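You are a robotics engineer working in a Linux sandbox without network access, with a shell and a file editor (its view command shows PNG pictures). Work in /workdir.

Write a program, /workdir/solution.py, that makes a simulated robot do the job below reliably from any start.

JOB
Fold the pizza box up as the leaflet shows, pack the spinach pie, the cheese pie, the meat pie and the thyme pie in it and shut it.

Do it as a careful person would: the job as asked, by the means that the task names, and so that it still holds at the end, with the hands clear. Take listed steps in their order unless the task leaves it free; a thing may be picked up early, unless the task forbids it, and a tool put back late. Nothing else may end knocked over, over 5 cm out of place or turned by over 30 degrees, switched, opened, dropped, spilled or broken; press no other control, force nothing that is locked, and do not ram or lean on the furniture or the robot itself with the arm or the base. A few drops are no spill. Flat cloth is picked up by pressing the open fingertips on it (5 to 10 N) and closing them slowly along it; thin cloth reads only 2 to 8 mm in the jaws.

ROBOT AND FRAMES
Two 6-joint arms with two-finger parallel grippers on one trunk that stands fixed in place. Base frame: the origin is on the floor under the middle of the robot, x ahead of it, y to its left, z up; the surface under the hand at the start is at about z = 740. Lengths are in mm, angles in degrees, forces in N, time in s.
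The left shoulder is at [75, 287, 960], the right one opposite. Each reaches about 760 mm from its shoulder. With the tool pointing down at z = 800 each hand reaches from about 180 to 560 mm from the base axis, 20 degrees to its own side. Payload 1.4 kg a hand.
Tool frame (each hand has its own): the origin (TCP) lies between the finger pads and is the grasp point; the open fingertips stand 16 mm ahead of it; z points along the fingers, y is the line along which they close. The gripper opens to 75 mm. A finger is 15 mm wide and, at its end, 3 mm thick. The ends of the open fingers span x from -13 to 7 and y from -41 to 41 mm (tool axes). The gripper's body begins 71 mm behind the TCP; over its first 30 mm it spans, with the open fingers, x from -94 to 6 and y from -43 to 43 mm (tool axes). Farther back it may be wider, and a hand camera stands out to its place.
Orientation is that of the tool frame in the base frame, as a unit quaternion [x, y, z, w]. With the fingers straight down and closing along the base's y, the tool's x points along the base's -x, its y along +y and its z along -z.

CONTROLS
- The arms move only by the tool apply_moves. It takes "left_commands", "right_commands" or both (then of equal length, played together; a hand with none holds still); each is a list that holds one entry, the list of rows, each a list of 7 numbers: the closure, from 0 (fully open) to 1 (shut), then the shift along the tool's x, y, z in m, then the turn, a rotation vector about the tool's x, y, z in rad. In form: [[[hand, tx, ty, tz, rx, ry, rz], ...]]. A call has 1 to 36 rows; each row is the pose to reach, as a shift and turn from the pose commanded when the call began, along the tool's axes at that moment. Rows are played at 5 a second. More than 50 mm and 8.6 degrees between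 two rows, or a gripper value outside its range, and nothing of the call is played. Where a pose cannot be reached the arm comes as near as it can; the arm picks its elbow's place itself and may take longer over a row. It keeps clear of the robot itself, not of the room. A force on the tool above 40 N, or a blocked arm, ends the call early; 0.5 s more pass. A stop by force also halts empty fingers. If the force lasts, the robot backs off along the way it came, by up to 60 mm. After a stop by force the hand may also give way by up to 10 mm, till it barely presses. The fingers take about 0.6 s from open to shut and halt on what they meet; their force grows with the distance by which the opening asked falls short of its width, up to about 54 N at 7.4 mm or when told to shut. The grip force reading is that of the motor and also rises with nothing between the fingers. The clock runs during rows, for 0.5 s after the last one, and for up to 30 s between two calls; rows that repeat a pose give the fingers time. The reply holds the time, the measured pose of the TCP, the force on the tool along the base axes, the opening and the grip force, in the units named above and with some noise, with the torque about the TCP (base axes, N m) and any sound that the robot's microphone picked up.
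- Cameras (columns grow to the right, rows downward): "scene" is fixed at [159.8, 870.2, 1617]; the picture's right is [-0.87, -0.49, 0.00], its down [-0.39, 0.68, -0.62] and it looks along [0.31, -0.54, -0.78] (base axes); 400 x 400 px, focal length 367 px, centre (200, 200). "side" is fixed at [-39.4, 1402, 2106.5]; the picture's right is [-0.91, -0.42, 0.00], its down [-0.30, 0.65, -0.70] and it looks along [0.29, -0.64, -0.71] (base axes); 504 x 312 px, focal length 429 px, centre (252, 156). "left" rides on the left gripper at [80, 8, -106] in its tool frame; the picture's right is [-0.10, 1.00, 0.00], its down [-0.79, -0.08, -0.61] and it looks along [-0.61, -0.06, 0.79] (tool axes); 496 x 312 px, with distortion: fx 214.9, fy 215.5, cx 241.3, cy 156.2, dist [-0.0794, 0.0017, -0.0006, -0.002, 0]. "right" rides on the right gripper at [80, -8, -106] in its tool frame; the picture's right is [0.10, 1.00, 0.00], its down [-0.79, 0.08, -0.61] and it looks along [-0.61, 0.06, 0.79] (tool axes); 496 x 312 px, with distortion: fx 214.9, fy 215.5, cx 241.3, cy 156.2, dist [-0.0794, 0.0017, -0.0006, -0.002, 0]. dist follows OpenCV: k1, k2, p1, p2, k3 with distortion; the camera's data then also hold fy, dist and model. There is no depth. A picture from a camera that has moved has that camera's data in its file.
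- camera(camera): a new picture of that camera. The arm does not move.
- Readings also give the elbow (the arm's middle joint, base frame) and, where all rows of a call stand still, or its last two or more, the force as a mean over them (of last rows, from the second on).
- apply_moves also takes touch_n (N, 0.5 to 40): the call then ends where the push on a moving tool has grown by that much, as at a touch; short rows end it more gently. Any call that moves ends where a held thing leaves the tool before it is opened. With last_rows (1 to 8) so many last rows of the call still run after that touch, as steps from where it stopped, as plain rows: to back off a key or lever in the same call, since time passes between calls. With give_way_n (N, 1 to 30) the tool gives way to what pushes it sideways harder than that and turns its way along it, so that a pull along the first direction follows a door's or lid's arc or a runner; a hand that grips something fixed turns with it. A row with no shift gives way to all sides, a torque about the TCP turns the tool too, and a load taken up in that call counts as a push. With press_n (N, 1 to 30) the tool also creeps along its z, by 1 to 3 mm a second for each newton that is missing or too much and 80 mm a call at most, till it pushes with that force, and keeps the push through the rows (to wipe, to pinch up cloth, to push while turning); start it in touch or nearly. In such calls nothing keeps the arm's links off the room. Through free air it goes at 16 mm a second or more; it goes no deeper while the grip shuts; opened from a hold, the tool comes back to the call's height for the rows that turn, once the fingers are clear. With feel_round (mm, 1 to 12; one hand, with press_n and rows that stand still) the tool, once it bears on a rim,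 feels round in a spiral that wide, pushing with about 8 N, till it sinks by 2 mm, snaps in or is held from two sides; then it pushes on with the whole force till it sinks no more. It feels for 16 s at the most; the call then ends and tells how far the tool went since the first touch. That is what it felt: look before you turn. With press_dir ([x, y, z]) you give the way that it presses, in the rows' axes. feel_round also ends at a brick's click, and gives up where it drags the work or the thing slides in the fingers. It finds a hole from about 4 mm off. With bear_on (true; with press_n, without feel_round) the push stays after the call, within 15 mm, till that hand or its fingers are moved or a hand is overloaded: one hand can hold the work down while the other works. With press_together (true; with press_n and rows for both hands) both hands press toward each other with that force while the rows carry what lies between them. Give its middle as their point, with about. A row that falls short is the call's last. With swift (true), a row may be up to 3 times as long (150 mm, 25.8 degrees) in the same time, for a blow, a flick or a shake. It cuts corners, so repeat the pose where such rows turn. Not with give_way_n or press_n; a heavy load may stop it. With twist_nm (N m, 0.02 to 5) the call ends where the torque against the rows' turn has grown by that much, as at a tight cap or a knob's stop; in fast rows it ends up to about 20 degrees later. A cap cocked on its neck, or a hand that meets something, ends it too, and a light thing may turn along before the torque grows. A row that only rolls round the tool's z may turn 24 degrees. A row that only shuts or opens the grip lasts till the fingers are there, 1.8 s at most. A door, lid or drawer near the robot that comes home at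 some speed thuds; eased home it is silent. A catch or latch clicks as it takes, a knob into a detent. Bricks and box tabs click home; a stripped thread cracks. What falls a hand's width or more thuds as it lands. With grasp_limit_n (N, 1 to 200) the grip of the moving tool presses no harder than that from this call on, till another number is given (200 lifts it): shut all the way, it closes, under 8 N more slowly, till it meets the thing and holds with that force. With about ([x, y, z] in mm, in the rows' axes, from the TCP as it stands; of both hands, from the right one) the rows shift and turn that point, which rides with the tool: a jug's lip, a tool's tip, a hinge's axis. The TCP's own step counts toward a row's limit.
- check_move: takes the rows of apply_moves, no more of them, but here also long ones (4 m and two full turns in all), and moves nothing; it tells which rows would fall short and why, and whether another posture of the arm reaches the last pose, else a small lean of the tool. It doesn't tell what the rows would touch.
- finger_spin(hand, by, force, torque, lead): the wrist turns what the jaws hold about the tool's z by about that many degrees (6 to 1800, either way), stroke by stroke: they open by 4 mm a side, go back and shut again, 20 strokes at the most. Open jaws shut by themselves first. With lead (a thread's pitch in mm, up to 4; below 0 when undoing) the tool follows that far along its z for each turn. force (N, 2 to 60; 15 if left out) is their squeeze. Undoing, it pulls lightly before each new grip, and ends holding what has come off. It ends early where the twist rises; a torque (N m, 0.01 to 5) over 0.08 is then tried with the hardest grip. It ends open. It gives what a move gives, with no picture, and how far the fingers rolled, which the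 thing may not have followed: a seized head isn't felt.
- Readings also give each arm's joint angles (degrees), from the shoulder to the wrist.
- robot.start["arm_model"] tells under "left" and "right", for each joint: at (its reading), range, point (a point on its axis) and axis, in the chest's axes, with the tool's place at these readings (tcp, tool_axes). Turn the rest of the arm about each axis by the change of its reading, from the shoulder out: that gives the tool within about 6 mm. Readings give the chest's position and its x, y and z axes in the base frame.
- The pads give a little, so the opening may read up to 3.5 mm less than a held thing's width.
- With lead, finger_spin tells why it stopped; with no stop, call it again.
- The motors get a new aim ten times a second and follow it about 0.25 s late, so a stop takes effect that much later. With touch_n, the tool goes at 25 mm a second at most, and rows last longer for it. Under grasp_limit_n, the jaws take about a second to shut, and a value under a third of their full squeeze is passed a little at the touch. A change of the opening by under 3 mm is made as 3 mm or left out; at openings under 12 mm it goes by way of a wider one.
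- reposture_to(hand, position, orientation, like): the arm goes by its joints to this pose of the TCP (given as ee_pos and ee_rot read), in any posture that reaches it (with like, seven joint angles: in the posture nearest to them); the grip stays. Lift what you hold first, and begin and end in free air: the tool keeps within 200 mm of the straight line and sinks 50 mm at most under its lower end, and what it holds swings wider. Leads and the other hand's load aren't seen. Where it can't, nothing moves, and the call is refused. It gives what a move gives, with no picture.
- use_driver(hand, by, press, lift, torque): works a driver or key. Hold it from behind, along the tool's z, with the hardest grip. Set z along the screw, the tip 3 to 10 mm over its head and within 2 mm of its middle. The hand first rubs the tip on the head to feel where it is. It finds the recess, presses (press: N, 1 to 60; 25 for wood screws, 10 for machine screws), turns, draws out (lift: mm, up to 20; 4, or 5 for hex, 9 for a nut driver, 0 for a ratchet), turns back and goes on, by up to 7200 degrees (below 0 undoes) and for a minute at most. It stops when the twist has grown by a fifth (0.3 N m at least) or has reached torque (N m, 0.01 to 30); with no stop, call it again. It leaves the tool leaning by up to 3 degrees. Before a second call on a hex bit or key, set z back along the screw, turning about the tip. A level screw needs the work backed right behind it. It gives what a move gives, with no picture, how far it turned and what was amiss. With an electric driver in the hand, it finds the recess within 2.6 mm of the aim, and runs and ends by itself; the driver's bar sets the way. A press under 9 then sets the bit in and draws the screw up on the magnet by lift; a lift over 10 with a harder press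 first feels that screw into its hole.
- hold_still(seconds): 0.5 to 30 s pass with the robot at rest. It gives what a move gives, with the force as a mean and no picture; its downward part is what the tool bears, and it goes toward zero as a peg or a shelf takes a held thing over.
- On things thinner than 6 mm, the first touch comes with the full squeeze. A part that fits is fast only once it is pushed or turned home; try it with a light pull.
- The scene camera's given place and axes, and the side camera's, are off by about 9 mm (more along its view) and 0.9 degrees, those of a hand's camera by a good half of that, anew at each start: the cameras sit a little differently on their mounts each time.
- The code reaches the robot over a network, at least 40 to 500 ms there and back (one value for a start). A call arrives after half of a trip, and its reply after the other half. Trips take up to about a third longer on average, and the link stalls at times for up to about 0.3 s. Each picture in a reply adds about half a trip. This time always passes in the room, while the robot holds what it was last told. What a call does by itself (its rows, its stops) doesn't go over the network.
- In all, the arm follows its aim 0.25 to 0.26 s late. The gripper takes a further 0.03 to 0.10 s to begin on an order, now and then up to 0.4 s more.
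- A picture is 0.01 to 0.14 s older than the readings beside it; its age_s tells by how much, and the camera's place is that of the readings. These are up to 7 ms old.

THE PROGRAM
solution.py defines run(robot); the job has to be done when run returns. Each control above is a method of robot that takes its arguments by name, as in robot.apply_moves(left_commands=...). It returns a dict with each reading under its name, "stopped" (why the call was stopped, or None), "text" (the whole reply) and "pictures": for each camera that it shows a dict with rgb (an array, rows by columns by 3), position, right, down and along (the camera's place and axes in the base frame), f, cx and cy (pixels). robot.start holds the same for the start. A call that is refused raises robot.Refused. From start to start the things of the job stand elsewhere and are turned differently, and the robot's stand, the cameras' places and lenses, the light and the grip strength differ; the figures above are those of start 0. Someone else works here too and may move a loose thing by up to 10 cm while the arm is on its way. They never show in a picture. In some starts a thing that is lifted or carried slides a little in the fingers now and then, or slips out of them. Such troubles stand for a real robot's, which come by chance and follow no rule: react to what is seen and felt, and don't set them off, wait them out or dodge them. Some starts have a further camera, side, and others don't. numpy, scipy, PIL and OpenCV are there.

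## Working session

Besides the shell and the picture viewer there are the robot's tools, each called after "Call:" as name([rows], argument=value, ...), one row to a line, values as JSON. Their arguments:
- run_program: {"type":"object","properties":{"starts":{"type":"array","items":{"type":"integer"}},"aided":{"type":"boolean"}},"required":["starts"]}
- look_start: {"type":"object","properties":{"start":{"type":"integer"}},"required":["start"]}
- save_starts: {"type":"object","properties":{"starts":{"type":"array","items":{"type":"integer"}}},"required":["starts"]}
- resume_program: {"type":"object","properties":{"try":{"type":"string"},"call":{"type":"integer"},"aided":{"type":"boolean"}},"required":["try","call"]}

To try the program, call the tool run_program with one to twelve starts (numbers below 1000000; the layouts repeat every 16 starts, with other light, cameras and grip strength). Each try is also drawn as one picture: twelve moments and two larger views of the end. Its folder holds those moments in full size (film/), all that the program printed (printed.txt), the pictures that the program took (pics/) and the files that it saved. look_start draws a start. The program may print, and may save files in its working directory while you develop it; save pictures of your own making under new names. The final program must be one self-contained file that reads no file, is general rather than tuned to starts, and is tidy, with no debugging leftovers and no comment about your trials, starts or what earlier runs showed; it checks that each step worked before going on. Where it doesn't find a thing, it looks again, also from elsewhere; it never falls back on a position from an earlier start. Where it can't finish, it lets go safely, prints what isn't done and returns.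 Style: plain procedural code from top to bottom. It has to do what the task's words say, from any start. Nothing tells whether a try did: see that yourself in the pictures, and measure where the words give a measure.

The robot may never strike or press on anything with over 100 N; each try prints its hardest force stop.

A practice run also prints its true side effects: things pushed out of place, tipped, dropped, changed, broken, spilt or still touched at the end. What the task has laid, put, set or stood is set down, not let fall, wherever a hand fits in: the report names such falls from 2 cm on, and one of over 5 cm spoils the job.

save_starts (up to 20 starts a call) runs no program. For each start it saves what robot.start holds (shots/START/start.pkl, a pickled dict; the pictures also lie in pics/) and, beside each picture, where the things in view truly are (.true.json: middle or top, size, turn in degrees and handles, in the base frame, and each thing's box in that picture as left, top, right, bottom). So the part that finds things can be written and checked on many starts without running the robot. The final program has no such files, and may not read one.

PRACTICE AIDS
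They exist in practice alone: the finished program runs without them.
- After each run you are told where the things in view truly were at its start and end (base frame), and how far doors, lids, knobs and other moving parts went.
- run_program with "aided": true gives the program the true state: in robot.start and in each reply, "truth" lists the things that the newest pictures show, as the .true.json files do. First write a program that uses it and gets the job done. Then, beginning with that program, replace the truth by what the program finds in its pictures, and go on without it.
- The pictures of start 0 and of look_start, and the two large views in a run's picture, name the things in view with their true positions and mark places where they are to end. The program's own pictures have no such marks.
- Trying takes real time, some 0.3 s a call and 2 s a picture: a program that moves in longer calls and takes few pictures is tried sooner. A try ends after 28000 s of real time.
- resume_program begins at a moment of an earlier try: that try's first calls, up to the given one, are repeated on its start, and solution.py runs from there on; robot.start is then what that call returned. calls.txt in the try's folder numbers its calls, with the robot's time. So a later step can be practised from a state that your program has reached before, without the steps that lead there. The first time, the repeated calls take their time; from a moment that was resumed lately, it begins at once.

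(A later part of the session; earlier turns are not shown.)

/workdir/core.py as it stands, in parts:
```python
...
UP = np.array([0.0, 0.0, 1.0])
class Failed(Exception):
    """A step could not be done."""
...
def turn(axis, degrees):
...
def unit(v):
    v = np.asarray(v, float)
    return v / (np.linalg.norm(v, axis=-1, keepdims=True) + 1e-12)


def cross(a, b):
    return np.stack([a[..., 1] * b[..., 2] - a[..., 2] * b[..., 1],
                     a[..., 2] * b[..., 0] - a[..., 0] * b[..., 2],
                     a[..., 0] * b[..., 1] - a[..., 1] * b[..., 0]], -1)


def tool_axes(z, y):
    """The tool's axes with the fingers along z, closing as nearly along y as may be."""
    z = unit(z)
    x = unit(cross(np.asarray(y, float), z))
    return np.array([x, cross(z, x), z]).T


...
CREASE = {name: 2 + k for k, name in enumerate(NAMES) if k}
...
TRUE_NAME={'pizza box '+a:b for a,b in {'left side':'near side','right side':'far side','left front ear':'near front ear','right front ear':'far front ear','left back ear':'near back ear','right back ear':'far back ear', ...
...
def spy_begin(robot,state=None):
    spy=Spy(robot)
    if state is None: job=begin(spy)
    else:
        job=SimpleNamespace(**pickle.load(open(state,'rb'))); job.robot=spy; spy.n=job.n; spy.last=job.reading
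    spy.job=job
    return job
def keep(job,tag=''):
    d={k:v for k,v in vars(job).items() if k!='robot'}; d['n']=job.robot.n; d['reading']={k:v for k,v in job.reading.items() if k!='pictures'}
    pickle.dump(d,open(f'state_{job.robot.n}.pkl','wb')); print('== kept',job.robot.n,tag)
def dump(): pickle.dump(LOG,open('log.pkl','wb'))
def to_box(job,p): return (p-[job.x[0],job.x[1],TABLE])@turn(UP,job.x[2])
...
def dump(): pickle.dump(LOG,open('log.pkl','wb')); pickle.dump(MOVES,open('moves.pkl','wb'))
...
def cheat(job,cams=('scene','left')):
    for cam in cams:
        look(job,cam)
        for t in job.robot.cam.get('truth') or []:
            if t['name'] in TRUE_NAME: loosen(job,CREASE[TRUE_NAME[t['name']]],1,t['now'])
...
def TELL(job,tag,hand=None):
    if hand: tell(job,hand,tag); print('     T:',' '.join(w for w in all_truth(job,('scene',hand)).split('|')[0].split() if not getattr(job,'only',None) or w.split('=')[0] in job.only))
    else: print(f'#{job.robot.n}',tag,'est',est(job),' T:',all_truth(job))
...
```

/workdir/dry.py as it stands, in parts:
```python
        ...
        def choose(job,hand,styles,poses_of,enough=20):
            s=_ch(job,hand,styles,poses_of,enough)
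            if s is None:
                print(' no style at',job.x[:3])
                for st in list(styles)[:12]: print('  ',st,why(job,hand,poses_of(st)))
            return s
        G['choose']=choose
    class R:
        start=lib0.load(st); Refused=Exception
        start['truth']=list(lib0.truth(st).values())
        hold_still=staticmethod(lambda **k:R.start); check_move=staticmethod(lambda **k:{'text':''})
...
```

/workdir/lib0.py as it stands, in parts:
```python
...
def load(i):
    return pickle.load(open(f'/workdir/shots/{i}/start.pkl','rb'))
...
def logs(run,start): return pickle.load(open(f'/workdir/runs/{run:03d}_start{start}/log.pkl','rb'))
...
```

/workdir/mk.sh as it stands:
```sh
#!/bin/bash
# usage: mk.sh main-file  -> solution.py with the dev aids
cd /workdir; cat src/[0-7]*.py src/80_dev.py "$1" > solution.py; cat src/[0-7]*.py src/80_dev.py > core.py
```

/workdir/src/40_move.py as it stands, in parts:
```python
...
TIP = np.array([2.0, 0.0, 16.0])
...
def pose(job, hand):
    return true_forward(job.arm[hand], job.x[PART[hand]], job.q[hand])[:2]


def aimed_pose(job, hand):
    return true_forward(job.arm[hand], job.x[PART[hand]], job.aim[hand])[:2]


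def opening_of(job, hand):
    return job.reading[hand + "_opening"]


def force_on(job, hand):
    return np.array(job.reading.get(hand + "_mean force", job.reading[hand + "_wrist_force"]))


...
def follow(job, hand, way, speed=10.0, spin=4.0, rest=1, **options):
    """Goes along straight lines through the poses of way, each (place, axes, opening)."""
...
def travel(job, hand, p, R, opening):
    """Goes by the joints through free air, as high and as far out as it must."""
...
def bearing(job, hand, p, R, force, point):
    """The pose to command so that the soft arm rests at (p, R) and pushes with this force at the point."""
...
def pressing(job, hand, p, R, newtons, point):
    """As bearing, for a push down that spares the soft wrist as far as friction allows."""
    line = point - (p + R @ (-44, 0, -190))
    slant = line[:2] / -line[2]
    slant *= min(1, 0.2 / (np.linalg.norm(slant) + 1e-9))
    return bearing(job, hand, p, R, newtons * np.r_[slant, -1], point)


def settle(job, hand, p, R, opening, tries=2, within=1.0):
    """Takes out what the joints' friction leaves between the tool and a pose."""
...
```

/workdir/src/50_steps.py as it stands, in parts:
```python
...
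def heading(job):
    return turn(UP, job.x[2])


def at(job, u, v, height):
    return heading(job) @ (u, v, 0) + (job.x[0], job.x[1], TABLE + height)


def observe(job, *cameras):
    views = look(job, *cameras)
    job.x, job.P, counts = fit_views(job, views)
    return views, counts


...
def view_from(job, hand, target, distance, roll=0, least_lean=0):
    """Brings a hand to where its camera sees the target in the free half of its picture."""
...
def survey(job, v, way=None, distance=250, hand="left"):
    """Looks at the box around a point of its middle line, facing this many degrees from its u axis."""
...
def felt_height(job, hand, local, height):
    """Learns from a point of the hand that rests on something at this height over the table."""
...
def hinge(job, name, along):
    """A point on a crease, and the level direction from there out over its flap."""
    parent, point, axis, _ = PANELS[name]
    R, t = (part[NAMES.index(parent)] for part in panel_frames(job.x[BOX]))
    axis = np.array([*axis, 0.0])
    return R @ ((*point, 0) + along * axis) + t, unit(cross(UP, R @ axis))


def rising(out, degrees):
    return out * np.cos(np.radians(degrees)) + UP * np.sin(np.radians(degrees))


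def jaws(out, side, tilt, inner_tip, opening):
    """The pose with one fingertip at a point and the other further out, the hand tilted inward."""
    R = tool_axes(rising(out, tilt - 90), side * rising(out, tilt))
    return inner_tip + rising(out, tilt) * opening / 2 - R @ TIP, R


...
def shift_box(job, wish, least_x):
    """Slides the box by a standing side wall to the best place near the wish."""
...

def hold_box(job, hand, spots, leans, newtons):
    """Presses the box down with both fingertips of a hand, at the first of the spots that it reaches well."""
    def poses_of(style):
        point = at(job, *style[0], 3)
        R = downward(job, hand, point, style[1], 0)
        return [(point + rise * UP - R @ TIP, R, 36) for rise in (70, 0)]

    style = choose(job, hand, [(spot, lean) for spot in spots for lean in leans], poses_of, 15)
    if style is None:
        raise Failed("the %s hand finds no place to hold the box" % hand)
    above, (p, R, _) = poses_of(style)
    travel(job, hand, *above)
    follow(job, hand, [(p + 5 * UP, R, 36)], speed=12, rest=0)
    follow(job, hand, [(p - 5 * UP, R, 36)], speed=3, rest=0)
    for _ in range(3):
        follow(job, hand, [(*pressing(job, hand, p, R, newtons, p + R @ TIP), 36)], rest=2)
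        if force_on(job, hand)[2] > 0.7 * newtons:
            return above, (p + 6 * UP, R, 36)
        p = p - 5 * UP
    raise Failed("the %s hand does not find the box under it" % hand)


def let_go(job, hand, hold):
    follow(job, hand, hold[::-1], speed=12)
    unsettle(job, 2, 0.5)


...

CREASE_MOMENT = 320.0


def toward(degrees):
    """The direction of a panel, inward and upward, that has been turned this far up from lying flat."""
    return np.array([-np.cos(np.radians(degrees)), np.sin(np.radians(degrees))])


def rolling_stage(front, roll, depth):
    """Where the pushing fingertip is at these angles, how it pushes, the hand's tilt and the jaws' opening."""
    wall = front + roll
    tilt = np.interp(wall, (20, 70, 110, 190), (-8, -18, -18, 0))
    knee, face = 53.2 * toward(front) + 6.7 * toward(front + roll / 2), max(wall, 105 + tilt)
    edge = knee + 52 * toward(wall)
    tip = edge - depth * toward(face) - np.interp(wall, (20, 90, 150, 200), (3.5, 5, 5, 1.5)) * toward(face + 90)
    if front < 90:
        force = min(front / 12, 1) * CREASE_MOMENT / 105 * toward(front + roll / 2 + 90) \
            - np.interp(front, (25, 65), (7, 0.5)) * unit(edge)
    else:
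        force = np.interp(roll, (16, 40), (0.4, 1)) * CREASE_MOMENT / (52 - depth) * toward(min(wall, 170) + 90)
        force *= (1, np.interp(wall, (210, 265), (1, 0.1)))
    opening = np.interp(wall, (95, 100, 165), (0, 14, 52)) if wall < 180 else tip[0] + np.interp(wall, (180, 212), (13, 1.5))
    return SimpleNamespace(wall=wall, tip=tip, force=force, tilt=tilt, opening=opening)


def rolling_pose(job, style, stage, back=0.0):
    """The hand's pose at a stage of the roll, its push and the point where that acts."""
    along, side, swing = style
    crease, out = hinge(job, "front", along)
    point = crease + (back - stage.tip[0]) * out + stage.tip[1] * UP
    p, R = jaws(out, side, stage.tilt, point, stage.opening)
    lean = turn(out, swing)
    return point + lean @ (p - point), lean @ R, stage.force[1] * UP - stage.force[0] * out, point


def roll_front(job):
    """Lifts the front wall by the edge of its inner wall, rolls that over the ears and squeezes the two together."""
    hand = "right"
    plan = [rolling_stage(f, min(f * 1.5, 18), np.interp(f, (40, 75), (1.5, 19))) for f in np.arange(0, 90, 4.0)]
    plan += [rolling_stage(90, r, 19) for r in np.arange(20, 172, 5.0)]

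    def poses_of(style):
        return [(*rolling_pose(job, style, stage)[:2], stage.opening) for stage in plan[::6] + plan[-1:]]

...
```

View /workdir/start0/pics/000_scene.png

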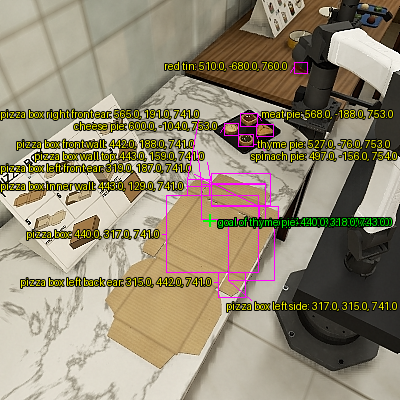

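```bash
cd /workdir && python3 - <<'EOF'
s=open('src/50_steps.py').read()
a=s.index('def rolling_stage'); 
s=s[:a]+'''def rolling_stage(front, roll, strain):
    """Where the pushing fingertip is at these angles, how it pushes, the hand's tilt and the jaws' opening."""
    wall = front + roll
    tilt = np.interp(wall, (90, 160, 185), (-40, -10, 0))
    knee, face = 53.2 * toward(front) + 6.7 * toward(front + roll / 2), max(wall, 105 + tilt)
    edge = knee + 52 * toward(wall)
    depth = min(19, edge[1] - 3)
    tip = edge - depth * toward(face) - np.interp(wall, (90, 150, 200), (5, 4, 1.5)) * toward(face + 90)
    if front < 90:
        force = min(front / 12, 1) * CREASE_MOMENT / 105 * toward(front + roll / 2 + 90) \\
            - np.interp(front, (0, 10, 30, 65), (1, 3, 3, 0.5)) * unit(edge)
    else:
        force = np.interp(strain, (20, 55), (0.45, 1)) * CREASE_MOMENT / 36 * toward(min(wall, 170) + 90)
        force *= (1, np.interp(wall, (210, 265), (1, 0.1)))
    opening = np.interp(wall, (110, 170), (14, 52)) if wall < 180 else tip[0] + np.interp(wall, (180, 212), (13, 1.5))
    return SimpleNamespace(wall=wall, tip=tip, force=force, tilt=tilt, opening=opening * (front > 45))


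def rolling_pose(job, style, stage, back=0.0):
    """The hand's pose at a stage of the roll, its push and the point where that acts."""
    along, side, swing = style
    crease, out = hinge(job, "front", along)
    point = crease + (back - stage.tip[0]) * out + stage.tip[1] * UP
    p, R = jaws(out, side, stage.tilt, point, stage.opening)
    lean = turn(out, swing)
    return point + lean @ (p - point), lean @ R, stage.force[1] * UP - stage.force[0] * out, point


def roll_front(job):
    """Lifts the front wall by the edge of its inner wall, rolls that over the ears and squeezes the two together."""
    hand, start = "right", job.x[CREASE["top"]] + job.x[CREASE["inner"]]
    lift = [rolling_stage(front, start + min(front * 1.2, 20), 0) for front in np.arange(0, 90, 4.0)]
    roll = [rolling_stage(90, angle, angle - start) for angle in np.arange(start + 20, 174, 5.0)]

    def poses_of(style):
        return [(*rolling_pose(job, style, stage)[:2], stage.opening) for stage in (lift + roll)[::6] + roll[-1:]]

    styles = [(along, side, swing) for swing in (0, 15, 28) for along in (0, 22) for side in (1, -1)]
    style = choose(job, hand, styles, poses_of, 15)
    if style is None:
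        raise Failed("the front wall is out of reach")
    p, R = rolling_pose(job, style, lift[0], 18)[:2]
    travel(job, hand, p + 70 * UP, R, 0)
    observe(job, hand)
    p, R = rolling_pose(job, style, lift[0], 18)[:2]
    follow(job, hand, [(p + 6 * UP, R, 0)], grasp_limit_n=200)
    settle(job, hand, p + 6 * UP, R, 0, within=1.5)
    aim, axes = aimed_pose(job, hand)
    follow(job, hand, [(aim - 11 * UP, axes, 0)], speed=3)
    felt_height(job, hand, TIP, 2.8)
    TELL(job, 'front start %s' % (style,), hand)
    p, R, force, point = rolling_pose(job, style, lift[0])
    follow(job, hand, [(*bearing(job, hand, p, R, 2 * force - UP, point), 0)], speed=6, rest=2)
    TELL(job, 'front push', hand)
    trim = np.zeros(3)
    for part in [lift[1:6], lift[6:12], lift[12:18], lift[18:]] + [roll[k:k + 3] for k in range(0, len(roll), 3)]:
        way = []
        for stage in part:
            p, R, force, point = rolling_pose(job, style, stage)
            aim, axes = bearing(job, hand, p, R, force, point)
            way.append((aim + trim, axes, stage.opening))
        follow(job, hand, way, speed=9)
        if 85 < stage.wall < 215:
            now, axes = pose(job, hand)
            trim += 0.6 * (point - now - axes @ (TIP - (0, style[1] * opening_of(job, hand) / 2, 0)))
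            trim = np.clip(trim, -14, 14)
        TELL(job, 'wall %.0f plan %s trim %s' % (stage.wall, to_box(job, point), trim), hand)
    p, R, force, point = rolling_pose(job, style, rolling_stage(90, 180, 90))
    follow(job, hand, [(*bearing(job, hand, p, R, force, point), 0)], rest=12)
    TELL(job, 'front shut', hand)
    follow(job, hand, [(p, R, 0), (p, R, 40)], rest=5)
    TELL(job, 'front open', hand)
    follow(job, hand, [(p + 70 * UP, R, 40)])
'''
old=s[s.index('def hold_box'):s.index('def let_go')]
new='''def hold_box(job, hand, spots, way, leans, newtons):
    """Presses the box down with both fingertips of a hand, which point this many degrees from its u axis."""
    ahead = heading(job) @ turn(UP, way)[:, 0]

    def poses_of(style):
        R = tool_axes(rising(ahead, style[1] - 90), style[2] * cross(UP, ahead))
        return [(at(job, *style[0], 3 + rise) - R @ TIP, R, 36) for rise in (70, 0)]

    style = choose(job, hand, [(spot, lean, side) for spot in spots for lean in leans for side in (1, -1)], poses_of, 15)
    if style is None:
        raise Failed("the %s hand finds no place to hold the box" % hand)
    above, (p, R, _) = poses_of(style)
    travel(job, hand, *above)
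    follow(job, hand, [(p + 5 * UP, R, 36)], speed=12, rest=0)
    follow(job, hand, [(p - 5 * UP, R, 36)], speed=3, rest=0)
    for _ in range(3):
        follow(job, hand, [(*pressing(job, hand, p, R, newtons, p + R @ TIP), 36)], rest=2)
        if force_on(job, hand)[2] > 0.7 * newtons:
            return above, (p + 6 * UP, R, 36)
        p = p - 5 * UP
    raise Failed("the %s hand does not find the box under it" % hand)


def facing_from(job, hand, u, v):
    """The direction from an arm's foot to a point of the box, in degrees from its u axis."""
    away = (at(job, u, v, 0) - job.arm[hand].points[0]) @ heading(job)
    return np.degrees(np.arctan2(away[1], away[0]))


'''
s=s.replace(old,new)
open('src/50_steps.py','w').write(s)
EOF
cat > e17.py <<'EOF'
def run(robot):
    job=spy_begin(robot,'/workdir/runs/029_start10/state_594.pkl'); job.only=('front','top','inner','ns')
    try:
        shift_box(job,(385,120,6),300)
        hold=hold_box(job,'left',[(0,45)],-90,(20,10),22); TELL(job,'hold','left'); keep(job,'held')
        roll_front(job)
        view_from(job,'right',at(job,0,-330,0),330)
        let_go(job,'left',hold); cheat(job); survey(job,0,-90); TELL(job,'end')
        keep(job,'front')
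    except Failed as e: print("FAILED",e,[(f.name,f.lineno) for f in traceback.extract_tb(e.__traceback__)])
    finally: dump()
import traceback,sys
EOF
./mk.sh e17.py && sed -i "s/    class R:/    _sb=G['spy_begin']\n    class R:/" dry.py && python3 dry.py 10 -vv -w
```

```text
10 dry ok, seconds 67.8 cpu 0
   shift ('near side', 40, 1) goal [385. 120.   6.] [385. 120.   6.]
   hold [385. 120.   6.]
   front start (22, -1, 0) [385. 120.   6.]
   front push [385. 120.   6.]
   wall 59 plan [ -22.  -179.7   49.4] trim [0. 0. 0.] [385. 120.   6.]
   wall 83 plan [ -22.  -151.6   76.7] trim [0. 0. 0.] [385. 120.   6.]
   wall 107 plan [ -22.  -116.4   90.4] trim [-0.1 -5.4 -3.1] [385. 120.   6.]
   wall 127 plan [-22.  -84.8  89.9] trim [-0.  -6.7 -1.5] [385. 120.   6.]
   wall 139 plan [-22.  -76.5  85.4] trim [ 0.7 -6.3  4.4] [385. 120.   6.]
   wall 154 plan [-22.  -69.9  78. ] trim [ 1.8 -3.2 13. ] [385. 120.   6.]
   wall 169 plan [-22.  -65.4  68.9] trim [ 3.2  3.8 14. ] [385. 120.   6.]
   wall 184 plan [-22.  -63.6  59. ] trim [ 3.1  4.7 14. ] [385. 120.   6.]
   wall 199 plan [-22.  -64.5  49. ] trim [ 3.2  4.8 14. ] [385. 120.   6.]
   wall 214 plan [-22.  -67.6  40.4] trim [ 3.1  4.  14. ] [385. 120.   6.]
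   wall 229 plan [-22.  -68.8  28.4] trim [ 3.1  4.  14. ] [385. 120.   6.]
   wall 244 plan [-22.  -73.3  14.2] trim [ 3.1  4.  14. ] [385. 120.   6.]
   wall 259 plan [-22.  -83.9   4.2] trim [ 3.1  4.  14. ] [385. 120.   6.]
   front shut [385. 120.   6.]
   front open [385. 120.   6.]
   end [385. 120.   6.]
```

```bash
cd /workdir && sed -i 's/    depth = min(19, edge\[1\] - 3)/    depth = min(19, edge[1] - 3) if wall < 90 else 19/' src/50_steps.py && ./mk.sh e17.py && python3 dry.py 10 -vv | tail -8
```

```text
   wall 199 plan [-22.  -64.5  49. ] trim [ 3.2  4.8 14. ] [385. 120.   6.]
   wall 214 plan [-22.  -67.6  40.4] trim [ 3.1  4.  14. ] [385. 120.   6.]
   wall 229 plan [-22.  -72.7  32.9] trim [ 3.1  4.  14. ] [385. 120.   6.]
   wall 244 plan [-22.  -79.5  27.1] trim [ 3.1  4.  14. ] [385. 120.   6.]
   wall 259 plan [-22.  -87.4  23.2] trim [ 3.1  4.  14. ] [385. 120.   6.]
   front shut [385. 120.   6.]
   front open [385. 120.   6.]
   end [385. 120.   6.]
```

Call:
resume_program(try="029_start10", call=594, aided=true)

```text
start 10: the program ran to its end; ended at 772 s after 120 calls; force stops 0; side effects: none; picture: runs/032_start10/film.png
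truly, at the start (base frame, mm): pizza box middle [417.0, 198.0, 741.0], turned 7.0 degrees; spinach pie middle [574.0, -129.0, 754.0], turned -25.0 degrees; pizza box inside top [416.0, 199.0, 743.0], turned 7.0 degrees; cheese pie middle [683.0, -93.0, 753.0], turned 147.0 degrees; meat pie middle [640.0, -171.0, 753.0], turned -34.0 degrees; thyme pie middle [615.0, -55.0, 753.0], turned -21.0 degrees; pizza box left side middle [294.0, 183.0, 741.0], turned to 0.0 degrees (shut 90.0, open 0.0); pizza box left front ear middle [310.0, 56.0, 741.0], turned to -0.0 degrees (shut 90.0, open 0.0); pizza box front wall middle [432.0, 70.0, 741.0], turned to -0.0 degrees (shut 90.0, open 0.0); pizza box wall top middle [436.0, 41.0, 741.0], turned to -0.0 degrees (shut 90.0, open 0.0); pizza box left back ear middle [279.0, 309.0, 741.0], turned to 0.0 degrees (shut 90.0, open 0.0); pizza box back wall middle [401.0, 325.0, 741.0], turned to -0.0 degrees (shut 90.0, open 0.0); pizza box inner wall middle [439.0, 12.0, 741.0], turned to 0.0 degrees (shut 90.0, open 0.0); pizza box right side middle [539.0, 213.0, 741.0], turned to 0.0 degrees (shut 90.0, open 0.0); red tin middle [460.0, -680.0, 760.0], turned -96.0 degrees; pizza box right front ear middle [554.0, 86.0, 741.0], turned to -0.0 degrees (shut 90.0, open 0.0)
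truly, at the end (base frame, mm): pizza box middle [386.0, 119.0, 741.0], turned 6.0 degrees; spinach pie middle [574.0, -129.0, 754.0], turned -25.0 degrees; pizza box inside top [386.0, 121.0, 743.0], turned 6.0 degrees; cheese pie middle [683.0, -93.0, 753.0], turned 147.0 degrees; meat pie middle [640.0, -171.0, 753.0], turned -34.0 degrees; thyme pie middle [615.0, -55.0, 753.0], turned -21.0 degrees; pizza box inner wall middle [398.0, 5.0, 804.0], turned to 74.0 degrees (shut 90.0, open 0.0); pizza box right side middle [484.0, 129.0, 768.0], turned to 87.1 degrees (shut 90.0, open 0.0); pizza box left side middle [286.0, 109.0, 768.0], turned to 80.0 degrees (shut 90.0, open 0.0); pizza box wall top middle [400.0, -15.0, 787.0], turned to 19.6 degrees (shut 90.0, open 0.0); pizza box right front ear middle [465.0, 26.0, 769.0], turned to 85.2 degrees (shut 90.0, open 0.0); pizza box left front ear middle [325.0, 12.0, 773.0], turned to 85.4 degrees (shut 90.0, open 0.0); pizza box front wall middle [398.0, 2.0, 763.0], turned to 51.9 degrees (shut 90.0, open 0.0); pizza box right back ear middle [444.0, 227.0, 769.0], turned to 84.0 degrees (shut 90.0, open 0.0); pizza box left back ear middle [304.0, 213.0, 773.0], turned to 84.2 degrees (shut 90.0, open 0.0); pizza box back wall middle [373.0, 247.0, 742.0], turned to 0.1 degrees (shut 90.0, open 0.0)
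truly, parts that move: pizza box left side turns from 90 (shut) to 0 (open) degrees: 0 at the start, 0 to 89.6 on the way, 80 at the end; pizza box left front ear turns from 90 (shut) to 0 (open) degrees: -0 at the start, -0 to 91.8 on the way, 85.4 at the end; pizza box front wall turns from 90 (shut) to 0 (open) degrees: -0 at the start, -0.3 to 90.5 on the way, 51.9 at the end; pizza box wall top turns from 90 (shut) to 0 (open) degrees: -0 at the start, -0.6 to 43.6 on the way, 19.6 at the end; pizza box left back ear turns from 90 (shut) to 0 (open) degrees: 0 at the start, 0 to 85 on the way, 84.2 at the end; pizza box back wall turns from 90 (shut) to 0 (open) degrees: -0 at the start, -0.2 to 0.1 on the way, 0.1 at the end; pizza box inner wall turns from 90 (shut) to 0 (open) degrees: 0 at the start, 0 to 126.3 on the way, 74 at the end; pizza box right side turns from 90 (shut) to 0 (open) degrees: 0 at the start, 0 to 87.2 on the way, 87.1 at the end
 -0.8 -0.1] F [-1.8 -1.7  2.5] op 32.8 0.1
     T: inner=41.8 top=10.8 front=90.5 ns=79.5
#662 wall 155 plan [-22.  -69.7  77.7] trim [ -1.6 -10.9  -2.1] tips [ -20.2 -105.4   61.7] [-20.3 -63.7  73. ] lag [ 5.7 10.7 17.7] [ 3.7 -1.4 -0.1] F [-0.9 -0.9  4.1] op 43.2 0.8
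     T: inner=59.9 top=13.5 front=90.5 ns=79.5
#666 wall 170 plan [-22.  -65.3  68.5] trim [-2.7 -9.7  4.5] tips [ -20.6 -119.4   50.4] [-20.4 -67.5  57.4] lag [ 8.7 15.3 17.2] [ 4.6 -2.1 -0.3] F [-0.2  0.8  4. ] op 52.4 0.6
     T: top=12.0 inner=88.1 front=86.3 ns=79.5
#670 wall 185 plan [-22.  -63.6  58.6] trim [-3.7 -8.6  6. ] tips [ -20.9 -115.2   54.3] [-20.5 -65.6  56.1] lag [ 8.  10.4 19.1] [ 3.9 -2.  -0.3] F [-0.3 -1.2  4. ] op 49.6 0.6
     T: inner=90.5 top=11.0 front=87.8 ns=79.9
#674 wall 200 plan [-22.  -64.6  48.6] trim [-4.6 -7.8  8. ] tips [ -21.  -108.7   44.4] [-20.7 -66.1  45.4] lag [ 9.  10.  17.1] [ 3.1 -2.1 -0.2] F [1.  0.8 4. ] op 42.6 0.3
     T: inner=105.2 top=10.3 front=90.1 ns=81.7
#678 wall 215 plan [-22.  -67.8  40.1] trim [-4.6 -7.8  8. ] tips [ -21.4 -104.9   42.7] [-21.1 -69.1  43.5] lag [ 9.1  7.6 19.4] [ 2.5 -1.8 -0.4] F [-0.3 -1.   5.9] op 35.8 5.2
     T: inner=110.2 top=9.8 front=89.7 ns=82.2
#682 wall 230 plan [-22.  -73.   32.7] trim [-4.6 -7.8  8. ] tips [ -21.5 -104.1   42.3] [-21.3 -73.1  43. ] lag [ 7.6  5.6 19.2] [ 1.6 -1.7 -0.2] F [ 0.8 -1.2  6.3] op 31.0 7.9
     T: top=9.1 inner=115.5 front=89.9 ns=83.0
#686 wall 245 plan [-22.  -79.8  26.9] trim [-4.6 -7.8  8. ] tips [ -21.6 -103.8   42.4] [-21.4 -79.4  43.1] lag [ 6.   3.  18.1] [ 1.1 -1.4 -0.3] F [ 2.  -0.9  7.6] op 24.4 9.7
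     T: top=11.3 inner=120.9 front=89.9 ns=84.2
#690 wall 260 plan [-22.  -87.7  23. ] trim [-4.6 -7.8  8. ] tips [ -21.7 -103.5   42.6] [-21.6 -86.4  43.2] lag [ 4.6  0.8 15.2] [ 0.8 -0.9 -0.2] F [-2.4 -3.3  5.2] op 17.2 16.3
     T: top=19.4 inner=126.0 front=90.4 ns=85.9
#694 front shut tips [ -21.7 -102.3   42.6] [-21.7 -91.5  42.8] lag [-1.1 -6.  22. ] [-0.6  0.1 -0. ] F [-1.8 -3.8  6.5] op 10.8 35.5
     T: top=41.3 inner=124.6 front=90.5 ns=87.1
#698 front open tips [ -18.9 -112.9   32.2] [-19.  -72.9  33.4] lag [ 2.9  4.9 11.1] [ 1.6 -0.8  0.1] F [-0.2  0.6  1.8] op 40.0 0.4
     T: inner=108.2 top=28.9 front=87.3 ns=86.7
#712 end est [386.1 120.3   6.3] fs=89 ns=80 ffe=85 nfe=85 fbe=84 nbe=84 front=52 top=20 inner=74 fw=1  T: inner=74.0 fs=87.1 ns=80.0 top=19.6 ffe=85.2 nfe=85.4 front=51.9 fbe=84.0 nbe=84.2 | [386.0, 119.0, 741.0] 6.0 tilt 0
== kept 714 front
```

```bash
cd /workdir && head -24 runs/032_start10/printed.txt | cut -c1-200; ls runs/032_start10/pics | tail -12
```

```text
#613 shift ('near side', 40, 1) goal [385. 120.   6.] est [387.2 122.4   6.2] fs=91 ns=80 ffe=86 nfe=86 fbe=85 nbe=85 front=-1 top=-1 inner=21 fw=1  T: ns=80.1 nbe=84.3 fs=86.8 fbe=84.1 nfe=84.6 ffe=8
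#623 hold tips [-18.4  44.7   2. ] [17.4 44.5  2. ] lag [ 40.3 -14.9  35.5] [-3.  -7.9  0.2] F [ 0.6  1.8 22.4] op 35.8 0.0
     T: ns=80.0
== kept 625 held
#634 front start (22, -1, 0) tips [ -21.4 -226.5    2.4] [ -21.4 -226.5    2.4] lag [-0.2  1.2  4.5] [-0.  -0.4  0.1] F [-0.9  0.4  1.3] op 0.0 45.0
     T: inner=21.7 ns=80.0
#638 front push tips [ -23.2 -205.7    3.2] [ -23.2 -205.7    3.2] lag [ 0.1 -0.5  0.4] [-0.2  0.2 -0.3] F [ 0.7 -0.4 -0.2] op 0.0 44.4
     T: inner=21.7 ns=80.0
#642 wall 60 plan [ -22.  -179.2   49.7] trim [0. 0. 0.] tips [ -24.2 -178.3   47.5] [ -24.2 -178.3   47.5] lag [ -2.7 -10.6 -11.5] [-2.   0.8 -0.3] F [-0.  -2.1 -0.9] op 0.0 44.0
     T: inner=37.5 top=8.7 front=14.3 ns=80.0
#646 wall 84 plan [ -22.  -151.2   76.8] trim [0. 0. 0.] tips [ -24.4 -152.    73.3] [ -24.4 -152.    73.3] lag [-2.5 -9.1 -8.4] [-2.1  0.9 -0.7] F [-1.4 -2.1 -0.3] op 0.0 44.0
     T: inner=38.8 top=9.6 front=38.4 ns=80.0
#650 wall 108 plan [ -22.  -116.    90.4] trim [-0.5 -1.5 -2.3] tips [ -20.8 -125.3   86.4] [ -20.8 -113.7   94.2] lag [ 0.2 -6.4 -0.8] [-0.6  0.  -0.3] F [-0.9 -1.9 -0.4] op 14.0 0.1
     T: inner=37.0 top=8.8 front=65.8 ns=80.0
#654 wall 128 plan [-22.  -84.5  89.7] trim [-0.7 -4.3 -4.7] tips [ -21.1 -103.1   82.4] [-21.2 -79.8  93.6] lag [ 0.8 -1.7  5.7] [ 0.5 -0.3 -0.1] F [ 0.7 -1.5  2.8] op 25.8 0.1
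     T: inner=35.8 top=8.0 front=87.0 ns=79.5
#658 wall 140 plan [-22.  -76.1  85.2] trim [-1.  -7.3 -4.9] tips [ -21.  -101.9   73.8] [-21.1 -71.3  85.6] lag [ 2.6  2.9 13.2] [ 1.7 -0.8 -0.1] F [-1.8 -1.7  2.5] op 32.8 0.1
     T: inner=41.8 top=10.8 front=90.5 ns=79.5
#662 wall 155 plan [-22.  -69.7  77.7] trim [ -1.6 -10.9  -2.1] tips [ -20.2 -105.4   61.7] [-20.3 -63.7  73. ] lag [ 5.7 10.7 17.7] [ 3.7 -1.4 -0.1] F [-0.9 -0.9  4.1] op 43.2 0.8
     T: inner=59.9 top=13.5 front=90.5 ns=79.5
#666 wall 170 plan [-22.  -65.3  68.5] trim [-2.7 -9.7  4.5] tips [ -20.6 -119.4   50.4] [-20.4 -67.5  57.4] lag [ 8.7 15.3 17.2] [ 4.6 -2.1 -0.3] F [-0.2  0.8  4. ] op 52.4 0.6
     T: top=12.0 inner=88.1 front=86.3 ns=79.5
#670 wall 185 plan [-22.  -63.6  58.6] trim [-3.7 -8.6  6. ] tips [ -20.9 -115.2   54.3] [-20.5 -65.6  56.1] lag [ 8.  10.4 19.1] [ 3.9 -2.  -0.3] F [-0.3 -1.2  4. ] op 49.6 0.6
     T: inner=90.5 top=11.0 front=87.8 ns=79.9
759_scene.json
759_scene.png
760_left.json
760_left.png
763_left.json
763_left.png
764_scene.json
764_scene.png
765_scene.json
765_scene.png
766_left.json
766_left.png
```

```bash
cd /workdir && python3 - <<'EOF'
s=open('src/50_steps.py').read()
s=s.replace("CREASE_MOMENT = 320.0","CREASE_MOMENT = 260.0")
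s=s.replace("""        force = np.interp(strain, (20, 55), (0.45, 1)) * CREASE_MOMENT / 36 * toward(min(wall, 170) + 90)
        force *= (1, np.interp(wall, (210, 265), (1, 0.1)))
    opening = np.interp(wall, (110, 170), (14, 52)) if wall < 180 else tip[0] + np.interp(wall, (180, 212), (13, 1.5))
    return SimpleNamespace(wall=wall, tip=tip, force=force, tilt=tilt, opening=opening * (front > 45))
""","""        force = np.interp(strain, (20, 55), (3, 5)) * toward(min(wall, 170) + 90)
    return SimpleNamespace(wall=wall, tip=tip, force=force, tilt=tilt, opening=np.interp(wall, (110, 170), (14, 52)) * (front > 45))
""")
s=s.replace("np.arange(start + 20, 174, 5.0)","np.arange(start + 20, 108, 5.0)")
a=s.index("    p, R, force, point = rolling_pose(job, style, rolling_stage(90, 180, 90))")
s=s[:a]+'''    keep(job, 'rolled')
    way = []
    for s, z, opening, down in [(36, z, 48, 4) for z in (45, 35, 25, 16)] + [(s, 16, s + 3, 1) for s in (34, 28, 22, 16, 11)] + [(8.2, 16, 9.7, 0)]:
        stage = SimpleNamespace(tip=np.array([s, z]), force=np.array([0, -down]), tilt=0, opening=opening)
        p, R, force, point = rolling_pose(job, style, stage)
        way.append((*bearing(job, hand, p, R, force, point), opening))
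    follow(job, hand, way[:4], speed=7)
    TELL(job, 'down', hand)
    follow(job, hand, way[4:7], speed=7)
    TELL(job, 'half', hand)
    follow(job, hand, way[7:-1] + [(p, R, 0)], speed=7, rest=8)
    TELL(job, 'front shut', hand)
    follow(job, hand, [(*bearing(job, hand, p - 5 * UP, R, -20 * UP, point), 0)], speed=7, rest=3)
    TELL(job, 'pushed', hand)
    follow(job, hand, [(*aimed_pose(job, hand), 0)], rest=6, grasp_limit_n=14)
    TELL(job, 'eased', hand)
    follow(job, hand, [(*pose(job, hand), 0)], rest=6, grasp_limit_n=200)
    TELL(job, 'again', hand)
    follow(job, hand, [(p, R, 0), (p, R, 30)], rest=5)
    TELL(job, 'front open', hand)
    follow(job, hand, [(p + 70 * UP, R, 30)])
'''
open('src/50_steps.py','w').write(s)
EOF
./mk.sh e17.py && python3 dry.py 10 -vv | tail -12
```

```text
   wall 154 plan [-22.  -69.9  78. ] trim [ 1.  -2.2  7.8] [385. 120.   6.]
   wall 169 plan [-22.  -65.4  68.9] trim [ 1.7  1.9 12.7] [385. 120.   6.]
   wall 184 plan [-22.  -63.6  59. ] trim [ 1.6  2.5 14. ] [385. 120.   6.]
   wall 194 plan [-22.  -63.9  52.3] trim [ 1.7  2.8 14. ] [385. 120.   6.]
   down [385. 120.   6.]
   half [385. 120.   6.]
   front shut [385. 120.   6.]
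   pushed [385. 120.   6.]
   eased [385. 120.   6.]
   again [385. 120.   6.]
   front open [385. 120.   6.]
   end [385. 120.   6.]
```

Call:
resume_program(try="029_start10", call=594, aided=true)

```text
start 10: the program ran to its end; ended at 779 s after 126 calls; force stops 0; side effects: none; picture: runs/033_start10/film.png
truly, at the start (base frame, mm): pizza box middle [417.0, 198.0, 741.0], turned 7.0 degrees; spinach pie middle [574.0, -129.0, 754.0], turned -25.0 degrees; pizza box inside top [416.0, 199.0, 743.0], turned 7.0 degrees; cheese pie middle [683.0, -93.0, 753.0], turned 147.0 degrees; meat pie middle [640.0, -171.0, 753.0], turned -34.0 degrees; thyme pie middle [615.0, -55.0, 753.0], turned -21.0 degrees; pizza box left side middle [294.0, 183.0, 741.0], turned to 0.0 degrees (shut 90.0, open 0.0); pizza box left front ear middle [310.0, 56.0, 741.0], turned to -0.0 degrees (shut 90.0, open 0.0); pizza box front wall middle [432.0, 70.0, 741.0], turned to -0.0 degrees (shut 90.0, open 0.0); pizza box wall top middle [436.0, 41.0, 741.0], turned to -0.0 degrees (shut 90.0, open 0.0); pizza box left back ear middle [279.0, 309.0, 741.0], turned to 0.0 degrees (shut 90.0, open 0.0); pizza box back wall middle [401.0, 325.0, 741.0], turned to -0.0 degrees (shut 90.0, open 0.0); pizza box inner wall middle [439.0, 12.0, 741.0], turned to 0.0 degrees (shut 90.0, open 0.0); pizza box right side middle [539.0, 213.0, 741.0], turned to 0.0 degrees (shut 90.0, open 0.0); red tin middle [460.0, -680.0, 760.0], turned -96.0 degrees; pizza box right front ear middle [554.0, 86.0, 741.0], turned to -0.0 degrees (shut 90.0, open 0.0)
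truly, at the end (base frame, mm): pizza box middle [386.0, 119.0, 741.0], turned 6.0 degrees; spinach pie middle [574.0, -129.0, 754.0], turned -25.0 degrees; pizza box inside top [386.0, 121.0, 743.0], turned 6.0 degrees; cheese pie middle [683.0, -93.0, 753.0], turned 147.0 degrees; meat pie middle [640.0, -171.0, 753.0], turned -34.0 degrees; thyme pie middle [615.0, -55.0, 753.0], turned -21.0 degrees; pizza box inner wall middle [397.0, 10.0, 800.0], turned to 72.2 degrees (shut 90.0, open 0.0); pizza box right side middle [483.0, 129.0, 768.0], turned to 87.2 degrees (shut 90.0, open 0.0); pizza box left side middle [285.0, 109.0, 768.0], turned to 80.0 degrees (shut 90.0, open 0.0); pizza box wall top middle [400.0, -14.0, 787.0], turned to 33.7 degrees (shut 90.0, open 0.0); pizza box right front ear middle [464.0, 26.0, 769.0], turned to 85.2 degrees (shut 90.0, open 0.0); pizza box left front ear middle [324.0, 12.0, 773.0], turned to 85.5 degrees (shut 90.0, open 0.0); pizza box front wall middle [398.0, 2.0, 763.0], turned to 52.1 degrees (shut 90.0, open 0.0); pizza box right back ear middle [444.0, 227.0, 769.0], turned to 84.0 degrees (shut 90.0, open 0.0); pizza box left back ear middle [303.0, 213.0, 773.0], turned to 84.2 degrees (shut 90.0, open 0.0); pizza box back wall middle [373.0, 247.0, 742.0], turned to 0.1 degrees (shut 90.0, open 0.0)
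truly, parts that move: pizza box left side turns from 90 (shut) to 0 (open) degrees: 0 at the start, 0 to 89.6 on the way, 80 at the end; pizza box left front ear turns from 90 (shut) to 0 (open) degrees: -0 at the start, -0 to 91.7 on the way, 85.5 at the end; pizza box front wall turns from 90 (shut) to 0 (open) degrees: -0 at the start, -0.1 to 90.6 on the way, 52.1 at the end; pizza box wall top turns from 90 (shut) to 0 (open) degrees: -0 at the start, -0.4 to 60.2 on the way, 33.7 at the end; pizza box left back ear turns from 90 (shut) to 0 (open) degrees: 0 at the start, 0 to 84.3 on the way, 84.2 at the end; pizza box back wall turns from 90 (shut) to 0 (open) degrees: -0 at the start, -0 to 0.2 on the way, 0.1 at the end; pizza box inner wall turns from 90 (shut) to 0 (open) degrees: 0 at the start, 0 to 124.7 on the way, 72.2 at the end; pizza box right side turns from 90 (shut) to 0 (open) degrees: 0 at the start, 0 to 87.9 on the way, 87.2 at the end
8  0.6 10.6] [ 1.2 -0.4  0.1] F [-1.9 -1.   2.6] op 32.8 0.0
     T: inner=39.6 top=9.6 front=90.5 ns=79.5
#664 wall 155 plan [-22.  -69.7  77.7] trim [-0.3 -5.8 -5.1] tips [ -20.6 -106.8   68.6] [-20.7 -65.4  79.5] lag [ 2.7  5.9 15.7] [ 3.  -0.8  0. ] F [-1.3 -0.8  3.9] op 42.8 0.2
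     T: inner=51.3 top=13.0 front=90.5 ns=79.5
#668 wall 170 plan [-22.  -65.3  68.5] trim [-1.3 -7.8 -3. ] tips [ -20.  -113.7   57.7] [-20.  -62.2  65. ] lag [ 5.3 12.5 15.8] [ 3.7 -1.2 -0. ] F [0.1 0.7 3.8] op 52.0 0.5
     T: inner=71.8 top=14.0 front=90.3 ns=79.5
#672 wall 185 plan [-22.  -63.6  58.6] trim [-2.2 -8.2 -1. ] tips [ -20.8 -115.    53.2] [-20.6 -63.   55.2] lag [ 5.   9.8 13.8] [ 3.3 -1.3 -0.2] F [-0.8  0.1  3.7] op 52.0 0.3
     T: inner=88.4 top=12.8 front=89.3 ns=79.5
#676 wall 195 plan [-22.  -64.   51.9] trim [-3.3 -8.8 -2.1] tips [ -20.3 -115.3   51.9] [-20.1 -63.3  53.9] lag [ 6.4 10.3 17. ] [ 3.3 -1.4 -0.2] F [0.3 0.1 3.9] op 52.0 0.8
     T: inner=90.8 top=11.8 front=89.3 ns=79.7
== kept 678 rolled
#680 down tips [ -19.9 -109.    42.6] [-20. -61.  44.] lag [ 4.9  9.9 38.4] [ 3.4 -1.   0.1] F [ 0.5 -0.6 10.1] op 48.0 0.0
     T: inner=103.7 top=11.9 front=90.6 ns=81.4
#684 half tips [ -19.6 -103.5   38.1] [-19.6 -75.1  39. ] lag [ 3.1  3.5 24.1] [ 2.1 -0.2 -0. ] F [ 2.1 -0.1  7.3] op 28.4 47.1
     T: top=19.5 inner=115.6 front=89.6 ns=83.8
#688 front shut tips [ -20.  -103.    37.5] [-20.  -93.   37.7] lag [ 2.   0.1 20.1] [ 0.8 -0.1 -0. ] F [ 0.4 -1.7  6.8] op 10.0 43.7
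     T: top=49.6 inner=124.3 front=90.5 ns=87.2
#692 pushed tips [ -21.  -104.8   33.7] [-21.1 -96.8  33.6] lag [16.8 20.8 79.4] [ 5.8 -3.2  0.2] F [ 0.6 -0.1 26.7] op 8.0 57.6
     T: top=56.8 inner=122.1 front=90.5 ns=87.7
#696 eased tips [ -20.3 -105.1   15.6] [-20.3 -96.3  15.5] lag [17.6 21.1 61.2] [ 5.3 -3.1  0.2] F [ 0.1 -0.3 21. ] op 8.8 16.9
     T: inner=119.3 front=90.5 top=60.2 ns=87.8
#700 again tips [ -20.2 -104.    17.1] [-20.2 -95.8  17.1] lag [0.1 0.7 1.6] [ 0.4 -0.  -0. ] F [-1.2 -1.2 -0.2] op 8.2 57.9
     T: inner=119.3 front=90.5 top=60.2 ns=87.9
#704 front open tips [ -22.  -110.4   18.3] [-22.1 -80.   18.7] lag [-0.1  2.9  1. ] [ 0.6 -0.1  0.2] F [-0.7  0.2  0.7] op 30.4 0.1
     T: inner=108.2 front=88.8 top=49.4 ns=87.7
#718 end est [385.6 120.7   6.3] fs=89 ns=80 ffe=85 nfe=86 fbe=84 nbe=84 front=52 top=34 inner=72 fw=1  T: inner=72.2 fs=87.2 ns=80.0 top=33.7 ffe=85.2 nfe=85.5 front=52.1 fbe=84.0 nbe=84.2 | [386.0, 119.0, 741.0] 6.0 tilt 0
== kept 720 front
```

```bash
cd /workdir && cat > t.py <<'EOF'
from core import *
import lib0
for run,st in((29,10),(29,9)):
    L=lib0.logs(run,st)
    last=None
    for l in L:
        if l['n']>336 and l['truth']:
            T={TRUE_NAME[t['name']]:t['now'] for t in l['truth'] if t['name'] in TRUE_NAME}
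            row=tuple(T.get(k) for k in('front','top','inner'))
            if None not in row and row!=last: print(st,l['n'],row); last=row
EOF
python3 t.py | head -70; python3 - <<'EOF'
import json
for t in json.load(open('/workdir/shots/9/pics/000_scene.true.json'))['things']:
    if 'inner' in t['name'] or 'top' in t['name'] or 'front wall' in t['name'] or t['name']=='pizza box': print(t)
EOF
```

```text
10 339 (0.1, -0.3, 0.3)
10 362 (-0.2, 8.7, 15.9)
10 371 (-0.1, 0.7, 2.0)
10 393 (-0.2, 9.4, 13.0)
10 402 (-0.0, 1.2, 2.7)
10 424 (-0.2, 2.7, 25.2)
10 433 (-0.2, -0.5, 8.4)
10 455 (-0.2, 3.1, 29.8)
10 464 (-0.1, -0.4, 11.6)
10 486 (-0.2, 1.4, 34.4)
10 495 (-0.1, -0.5, 14.8)
10 517 (-0.2, 1.3, 38.5)
10 526 (-0.1, -0.5, 17.6)
10 550 (-0.1, 1.1, 41.6)
10 559 (-0.1, -0.3, 19.9)
10 583 (-0.1, 1.0, 44.2)
10 592 (-0.1, -0.4, 21.7)
10 612 (0.0, -0.4, 21.7)
10 634 (0.1, -0.4, 21.7)
10 638 (18.8, 8.9, 38.4)
10 642 (53.0, 8.2, 35.4)
10 646 (90.2, 7.1, 34.0)
10 650 (67.0, 2.0, 23.6)
10 654 (59.2, 1.9, 24.4)
10 658 (62.4, 3.2, 27.4)
10 662 (81.9, -2.6, 11.6)
10 666 (90.5, -1.7, -0.2)
10 670 (73.7, 1.0, 12.5)
9 339 (-0.0, -0.3, 0.3)
9 348 (-0.4, -0.1, 0.4)
9 356 (-0.0, -0.3, 0.3)
9 378 (-0.0, -0.2, 0.3)
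9 387 (-1.0, 0.3, 0.5)
9 395 (-0.0, -0.3, 0.3)
9 407 (0.0, -0.3, 0.2)
9 430 (-0.2, 7.5, 17.9)
9 439 (0.0, -0.3, 3.8)
9 461 (-0.2, 3.6, 24.7)
9 470 (-0.1, -0.6, 8.0)
9 492 (-0.2, 3.1, 29.9)
9 501 (-0.1, -0.6, 11.5)
9 525 (-0.2, 4.7, 32.9)
9 534 (-0.2, 0.7, 13.8)
9 558 (-0.2, 2.1, 37.6)
9 567 (-0.1, -0.4, 16.9)
9 589 (-0.2, 3.4, 47.2)
9 598 (0.0, -0.5, 22.7)
9 618 (0.1, -0.5, 22.7)
9 640 (0.1, -0.5, 22.6)
9 644 (19.2, 8.4, 38.4)
9 648 (50.9, 8.0, 37.2)
9 652 (87.8, 7.3, 36.2)
9 656 (63.8, 2.0, 24.5)
9 660 (57.8, 2.0, 25.6)
9 664 (60.8, 3.3, 29.0)
9 668 (82.7, -2.9, 11.1)
9 669 (82.7, -2.8, 11.4)
9 672 (90.4, -2.9, 10.3)
9 676 (71.1, -0.4, 17.4)
{'name': 'pizza box', 'centre': [359.0, 180.0, 741.0], 'size': [193.0, 203.0, 3.0], 'yaw': 1.0, 'tilt': 0, 'foot_top_z': [740.0, 743.0], 'box': [176, 193, 248, 249]}
{'name': 'pizza box front wall', 'centre': [360.0, 52.0, 741.0], 'moves': 'turns', 'axis': [-1.0, -0.01, 0.0], 'pivot': [360.0, 78.0, 741.0], 'now': -0.0, 'shut_open': [90.0, 0.0], 'box': [183, 181, 246, 195]}
{'name': 'pizza box wall top', 'centre': [361.0, 22.0, 741.0], 'moves': 'turns', 'axis': [-1.0, -0.01, 0.0], 'pivot': [361.0, 25.0, 741.0], 'now': -0.0, 'shut_open': [90.0, 0.0], 'box': [186, 180, 244, 183]}
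{'name': 'pizza box inner wall', 'centre': [361.0, -7.0, 741.0], 'handles': [[361.0, -26.0, 741.0]], 'moves': 'turns', 'axis': [-1.0, -0.01, 0.0], 'pivot': [361.0, 19.0, 741.0], 'now': 0.0, 'shut_open': [90.0, 0.0], 'box': [186, 169, 244, 182]}
```

```bash
cd /workdir && python3 - <<'EOF'
s=open('src/50_steps.py').read()
a=s.index('CREASE_MOMENT')
s=s[:a]+'''def toward(degrees):
    """The direction of a panel, inward and upward, that has been turned this far up from lying flat."""
    return np.array([-np.cos(np.radians(degrees)), np.sin(np.radians(degrees))])


def stage(tip, force, tilt, opening):
    """The pushing fingertip's place and force (inward, up) from the front crease, the hand's tilt and its opening."""
    return SimpleNamespace(tip=np.array(tip, float), force=np.array(force, float), tilt=tilt, opening=opening)


def lifting_stage(front, inner):
    bent = min(front / 16, 1)
    wall = front + inner + 22 * bent
    face = max(wall, 65)
    edge = 53.2 * toward(front) + 6.7 * toward(front + 8 * bent) + 52 * toward(wall)
    depth = min(np.interp(front, (35, 85), (19, 38)), edge[1] - 3)
    force = bent * np.interp(front, (35, 85), (2.3, 3.2)) * toward((front + wall) / 2 + 90) \\
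        - np.interp(front, (0, 10, 30, 65), (1, 3, 3, 1.5)) * unit(edge)
    return stage(edge - depth * toward(face) - 4.5 * toward(face + 90), force, -40, np.interp(front, (45, 85), (14, 26)) * (front > 45))


def rolling_stage(top, inner):
    wall = 90 + top + inner
    tip = 53.2 * UP[1:] + 6.7 * toward(90 + top) + 14 * toward(wall) - np.interp(wall, (130, 180), (3, 1.5)) * toward(wall + 90)
    return stage(tip, np.interp(top, (8, 20, 40), (5, 11, 10)) * toward(min(wall, 180) + 85), np.clip(wall - 180, -40, 0), 28)


def rolling_pose(job, style, stage, back=0.0):
    """The hand's pose at a stage of the roll, its push and the point where that acts."""
    along, side, swing = style
    crease, out = hinge(job, "front", along)
    point = crease + (back - stage.tip[0]) * out + stage.tip[1] * UP
    p, R = jaws(out, side, stage.tilt, point, stage.opening)
    lean = turn(out, swing)
    return point + lean @ (p - point), lean @ R, stage.force[1] * UP - stage.force[0] * out, point


def roll_front(job):
    """Lifts the front wall by the edge of its inner wall, rolls that over the ears and squeezes the two together."""
    hand, start = "right", job.x[CREASE["top"]] + job.x[CREASE["inner"]]
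    lift = [lifting_stage(front, start) for front in np.arange(0, 90, 4.0)]
    roll = [rolling_stage(top, start + 17) for top in np.arange(8, 92, 7.0)]
    down = [stage((17, z), (-1, -5), 0, 24) for z in (40, 30, 22, 14)]
    shut = stage((8.2, 14), (0, -3), 0, 9.7)

    def poses_of(style):
        return [(*rolling_pose(job, style, stage)[:2], stage.opening) for stage in (lift + roll)[::6] + [shut]]

    styles = [(along, side, swing) for swing in (0, 15, 28) for along in (0, 22) for side in (1, -1)]
    style = choose(job, hand, styles, poses_of, 15)
    if style is None:
        raise Failed("the front wall is out of reach")
    p, R = rolling_pose(job, style, lift[0], 18)[:2]
    travel(job, hand, p + 70 * UP, R, 0)
    observe(job, hand)
    p, R = rolling_pose(job, style, lift[0], 18)[:2]
    follow(job, hand, [(p + 6 * UP, R, 0)], grasp_limit_n=200)
    settle(job, hand, p + 6 * UP, R, 0, within=1.5)
    aim, axes = aimed_pose(job, hand)
    follow(job, hand, [(aim - 11 * UP, axes, 0)], speed=3)
    felt_height(job, hand, TIP, 2.8)
    trim = np.zeros(3)
    for k, part in enumerate([lift[:1], lift[1:12], lift[12:19], lift[19:]] + [roll[k:k + 2] for k in range(0, len(roll), 2)] + [down[:2], down[2:]]):
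        way = []
        for step in part:
            p, R, force, point = rolling_pose(job, style, step)
            aim, axes = bearing(job, hand, p, R, force, point)
            way.append((aim + trim, axes, step.opening))
        follow(job, hand, way, speed=9)
        if k > 1:
            now, axes = pose(job, hand)
            trim += 0.6 * (point - now - axes @ (TIP - (0, style[1] * opening_of(job, hand) / 2, 0)))
            trim = np.clip(trim, -14, 14)
        TELL(job, 'plan %s trim %s' % (to_box(job, point), trim), hand)
    p, R, force, point = rolling_pose(job, style, shut)
    follow(job, hand, [(*bearing(job, hand, p, R, force, point), 0)], speed=7, rest=8)
    TELL(job, 'front shut', hand)
    follow(job, hand, [(*bearing(job, hand, p - 5 * UP, R, -20 * UP, point), 0)], speed=7, rest=3)
    TELL(job, 'pushed', hand)
    follow(job, hand, [(p, R, 0), (p, R, 30)], rest=5)
    TELL(job, 'front open', hand)
    follow(job, hand, [(p + 70 * UP, R, 30)])
'''
open('src/50_steps.py','w').write(s)
EOF
./mk.sh e17.py && python3 dry.py 10 -vv | tail -22
```

```text
10 dry ok, seconds 68.2 cpu 0
   shift ('near side', 40, 1) goal [385. 120.   6.] [385. 120.   6.]
   hold [385. 120.   6.]
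   plan [ -22.  -208.6    3.9] trim [0. 0. 0.] [385. 120.   6.]
   plan [ -22.  -150.8   72.9] trim [0. 0. 0.] [385. 120.   6.]
   plan [ -22.  -115.8   77.9] trim [ 0.7 -2.4  0.6] [385. 120.   6.]
   plan [-22.  -97.3  75. ] trim [ 1.3 -1.6  3.5] [385. 120.   6.]
   plan [-22.  -90.6  72. ] trim [ 3.2 -1.5 10.1] [385. 120.   6.]
   plan [-22.  -86.6  68.4] trim [ 4.7  0.5 14. ] [385. 120.   6.]
   plan [-22.  -83.6  64. ] trim [ 4.8  3.6 14. ] [385. 120.   6.]
   plan [-22.  -81.9  59. ] trim [ 4.3  6.4 14. ] [385. 120.   6.]
   plan [-22.  -81.5  54.1] trim [ 4.2  7.7 14. ] [385. 120.   6.]
   plan [-22.  -82.2  49.3] trim [ 4.3  8.3 14. ] [385. 120.   6.]
   plan [-22.  -84.6  31.5] trim [ 3.8 10.8 14. ] [385. 120.   6.]
   plan [-22.  -84.6  15.5] trim [ 3.9 12.1 14. ] [385. 120.   6.]
   front shut [385. 120.   6.]
   pushed [385. 120.   6.]
   front open [385. 120.   6.]
   end [385. 120.   6.]
```

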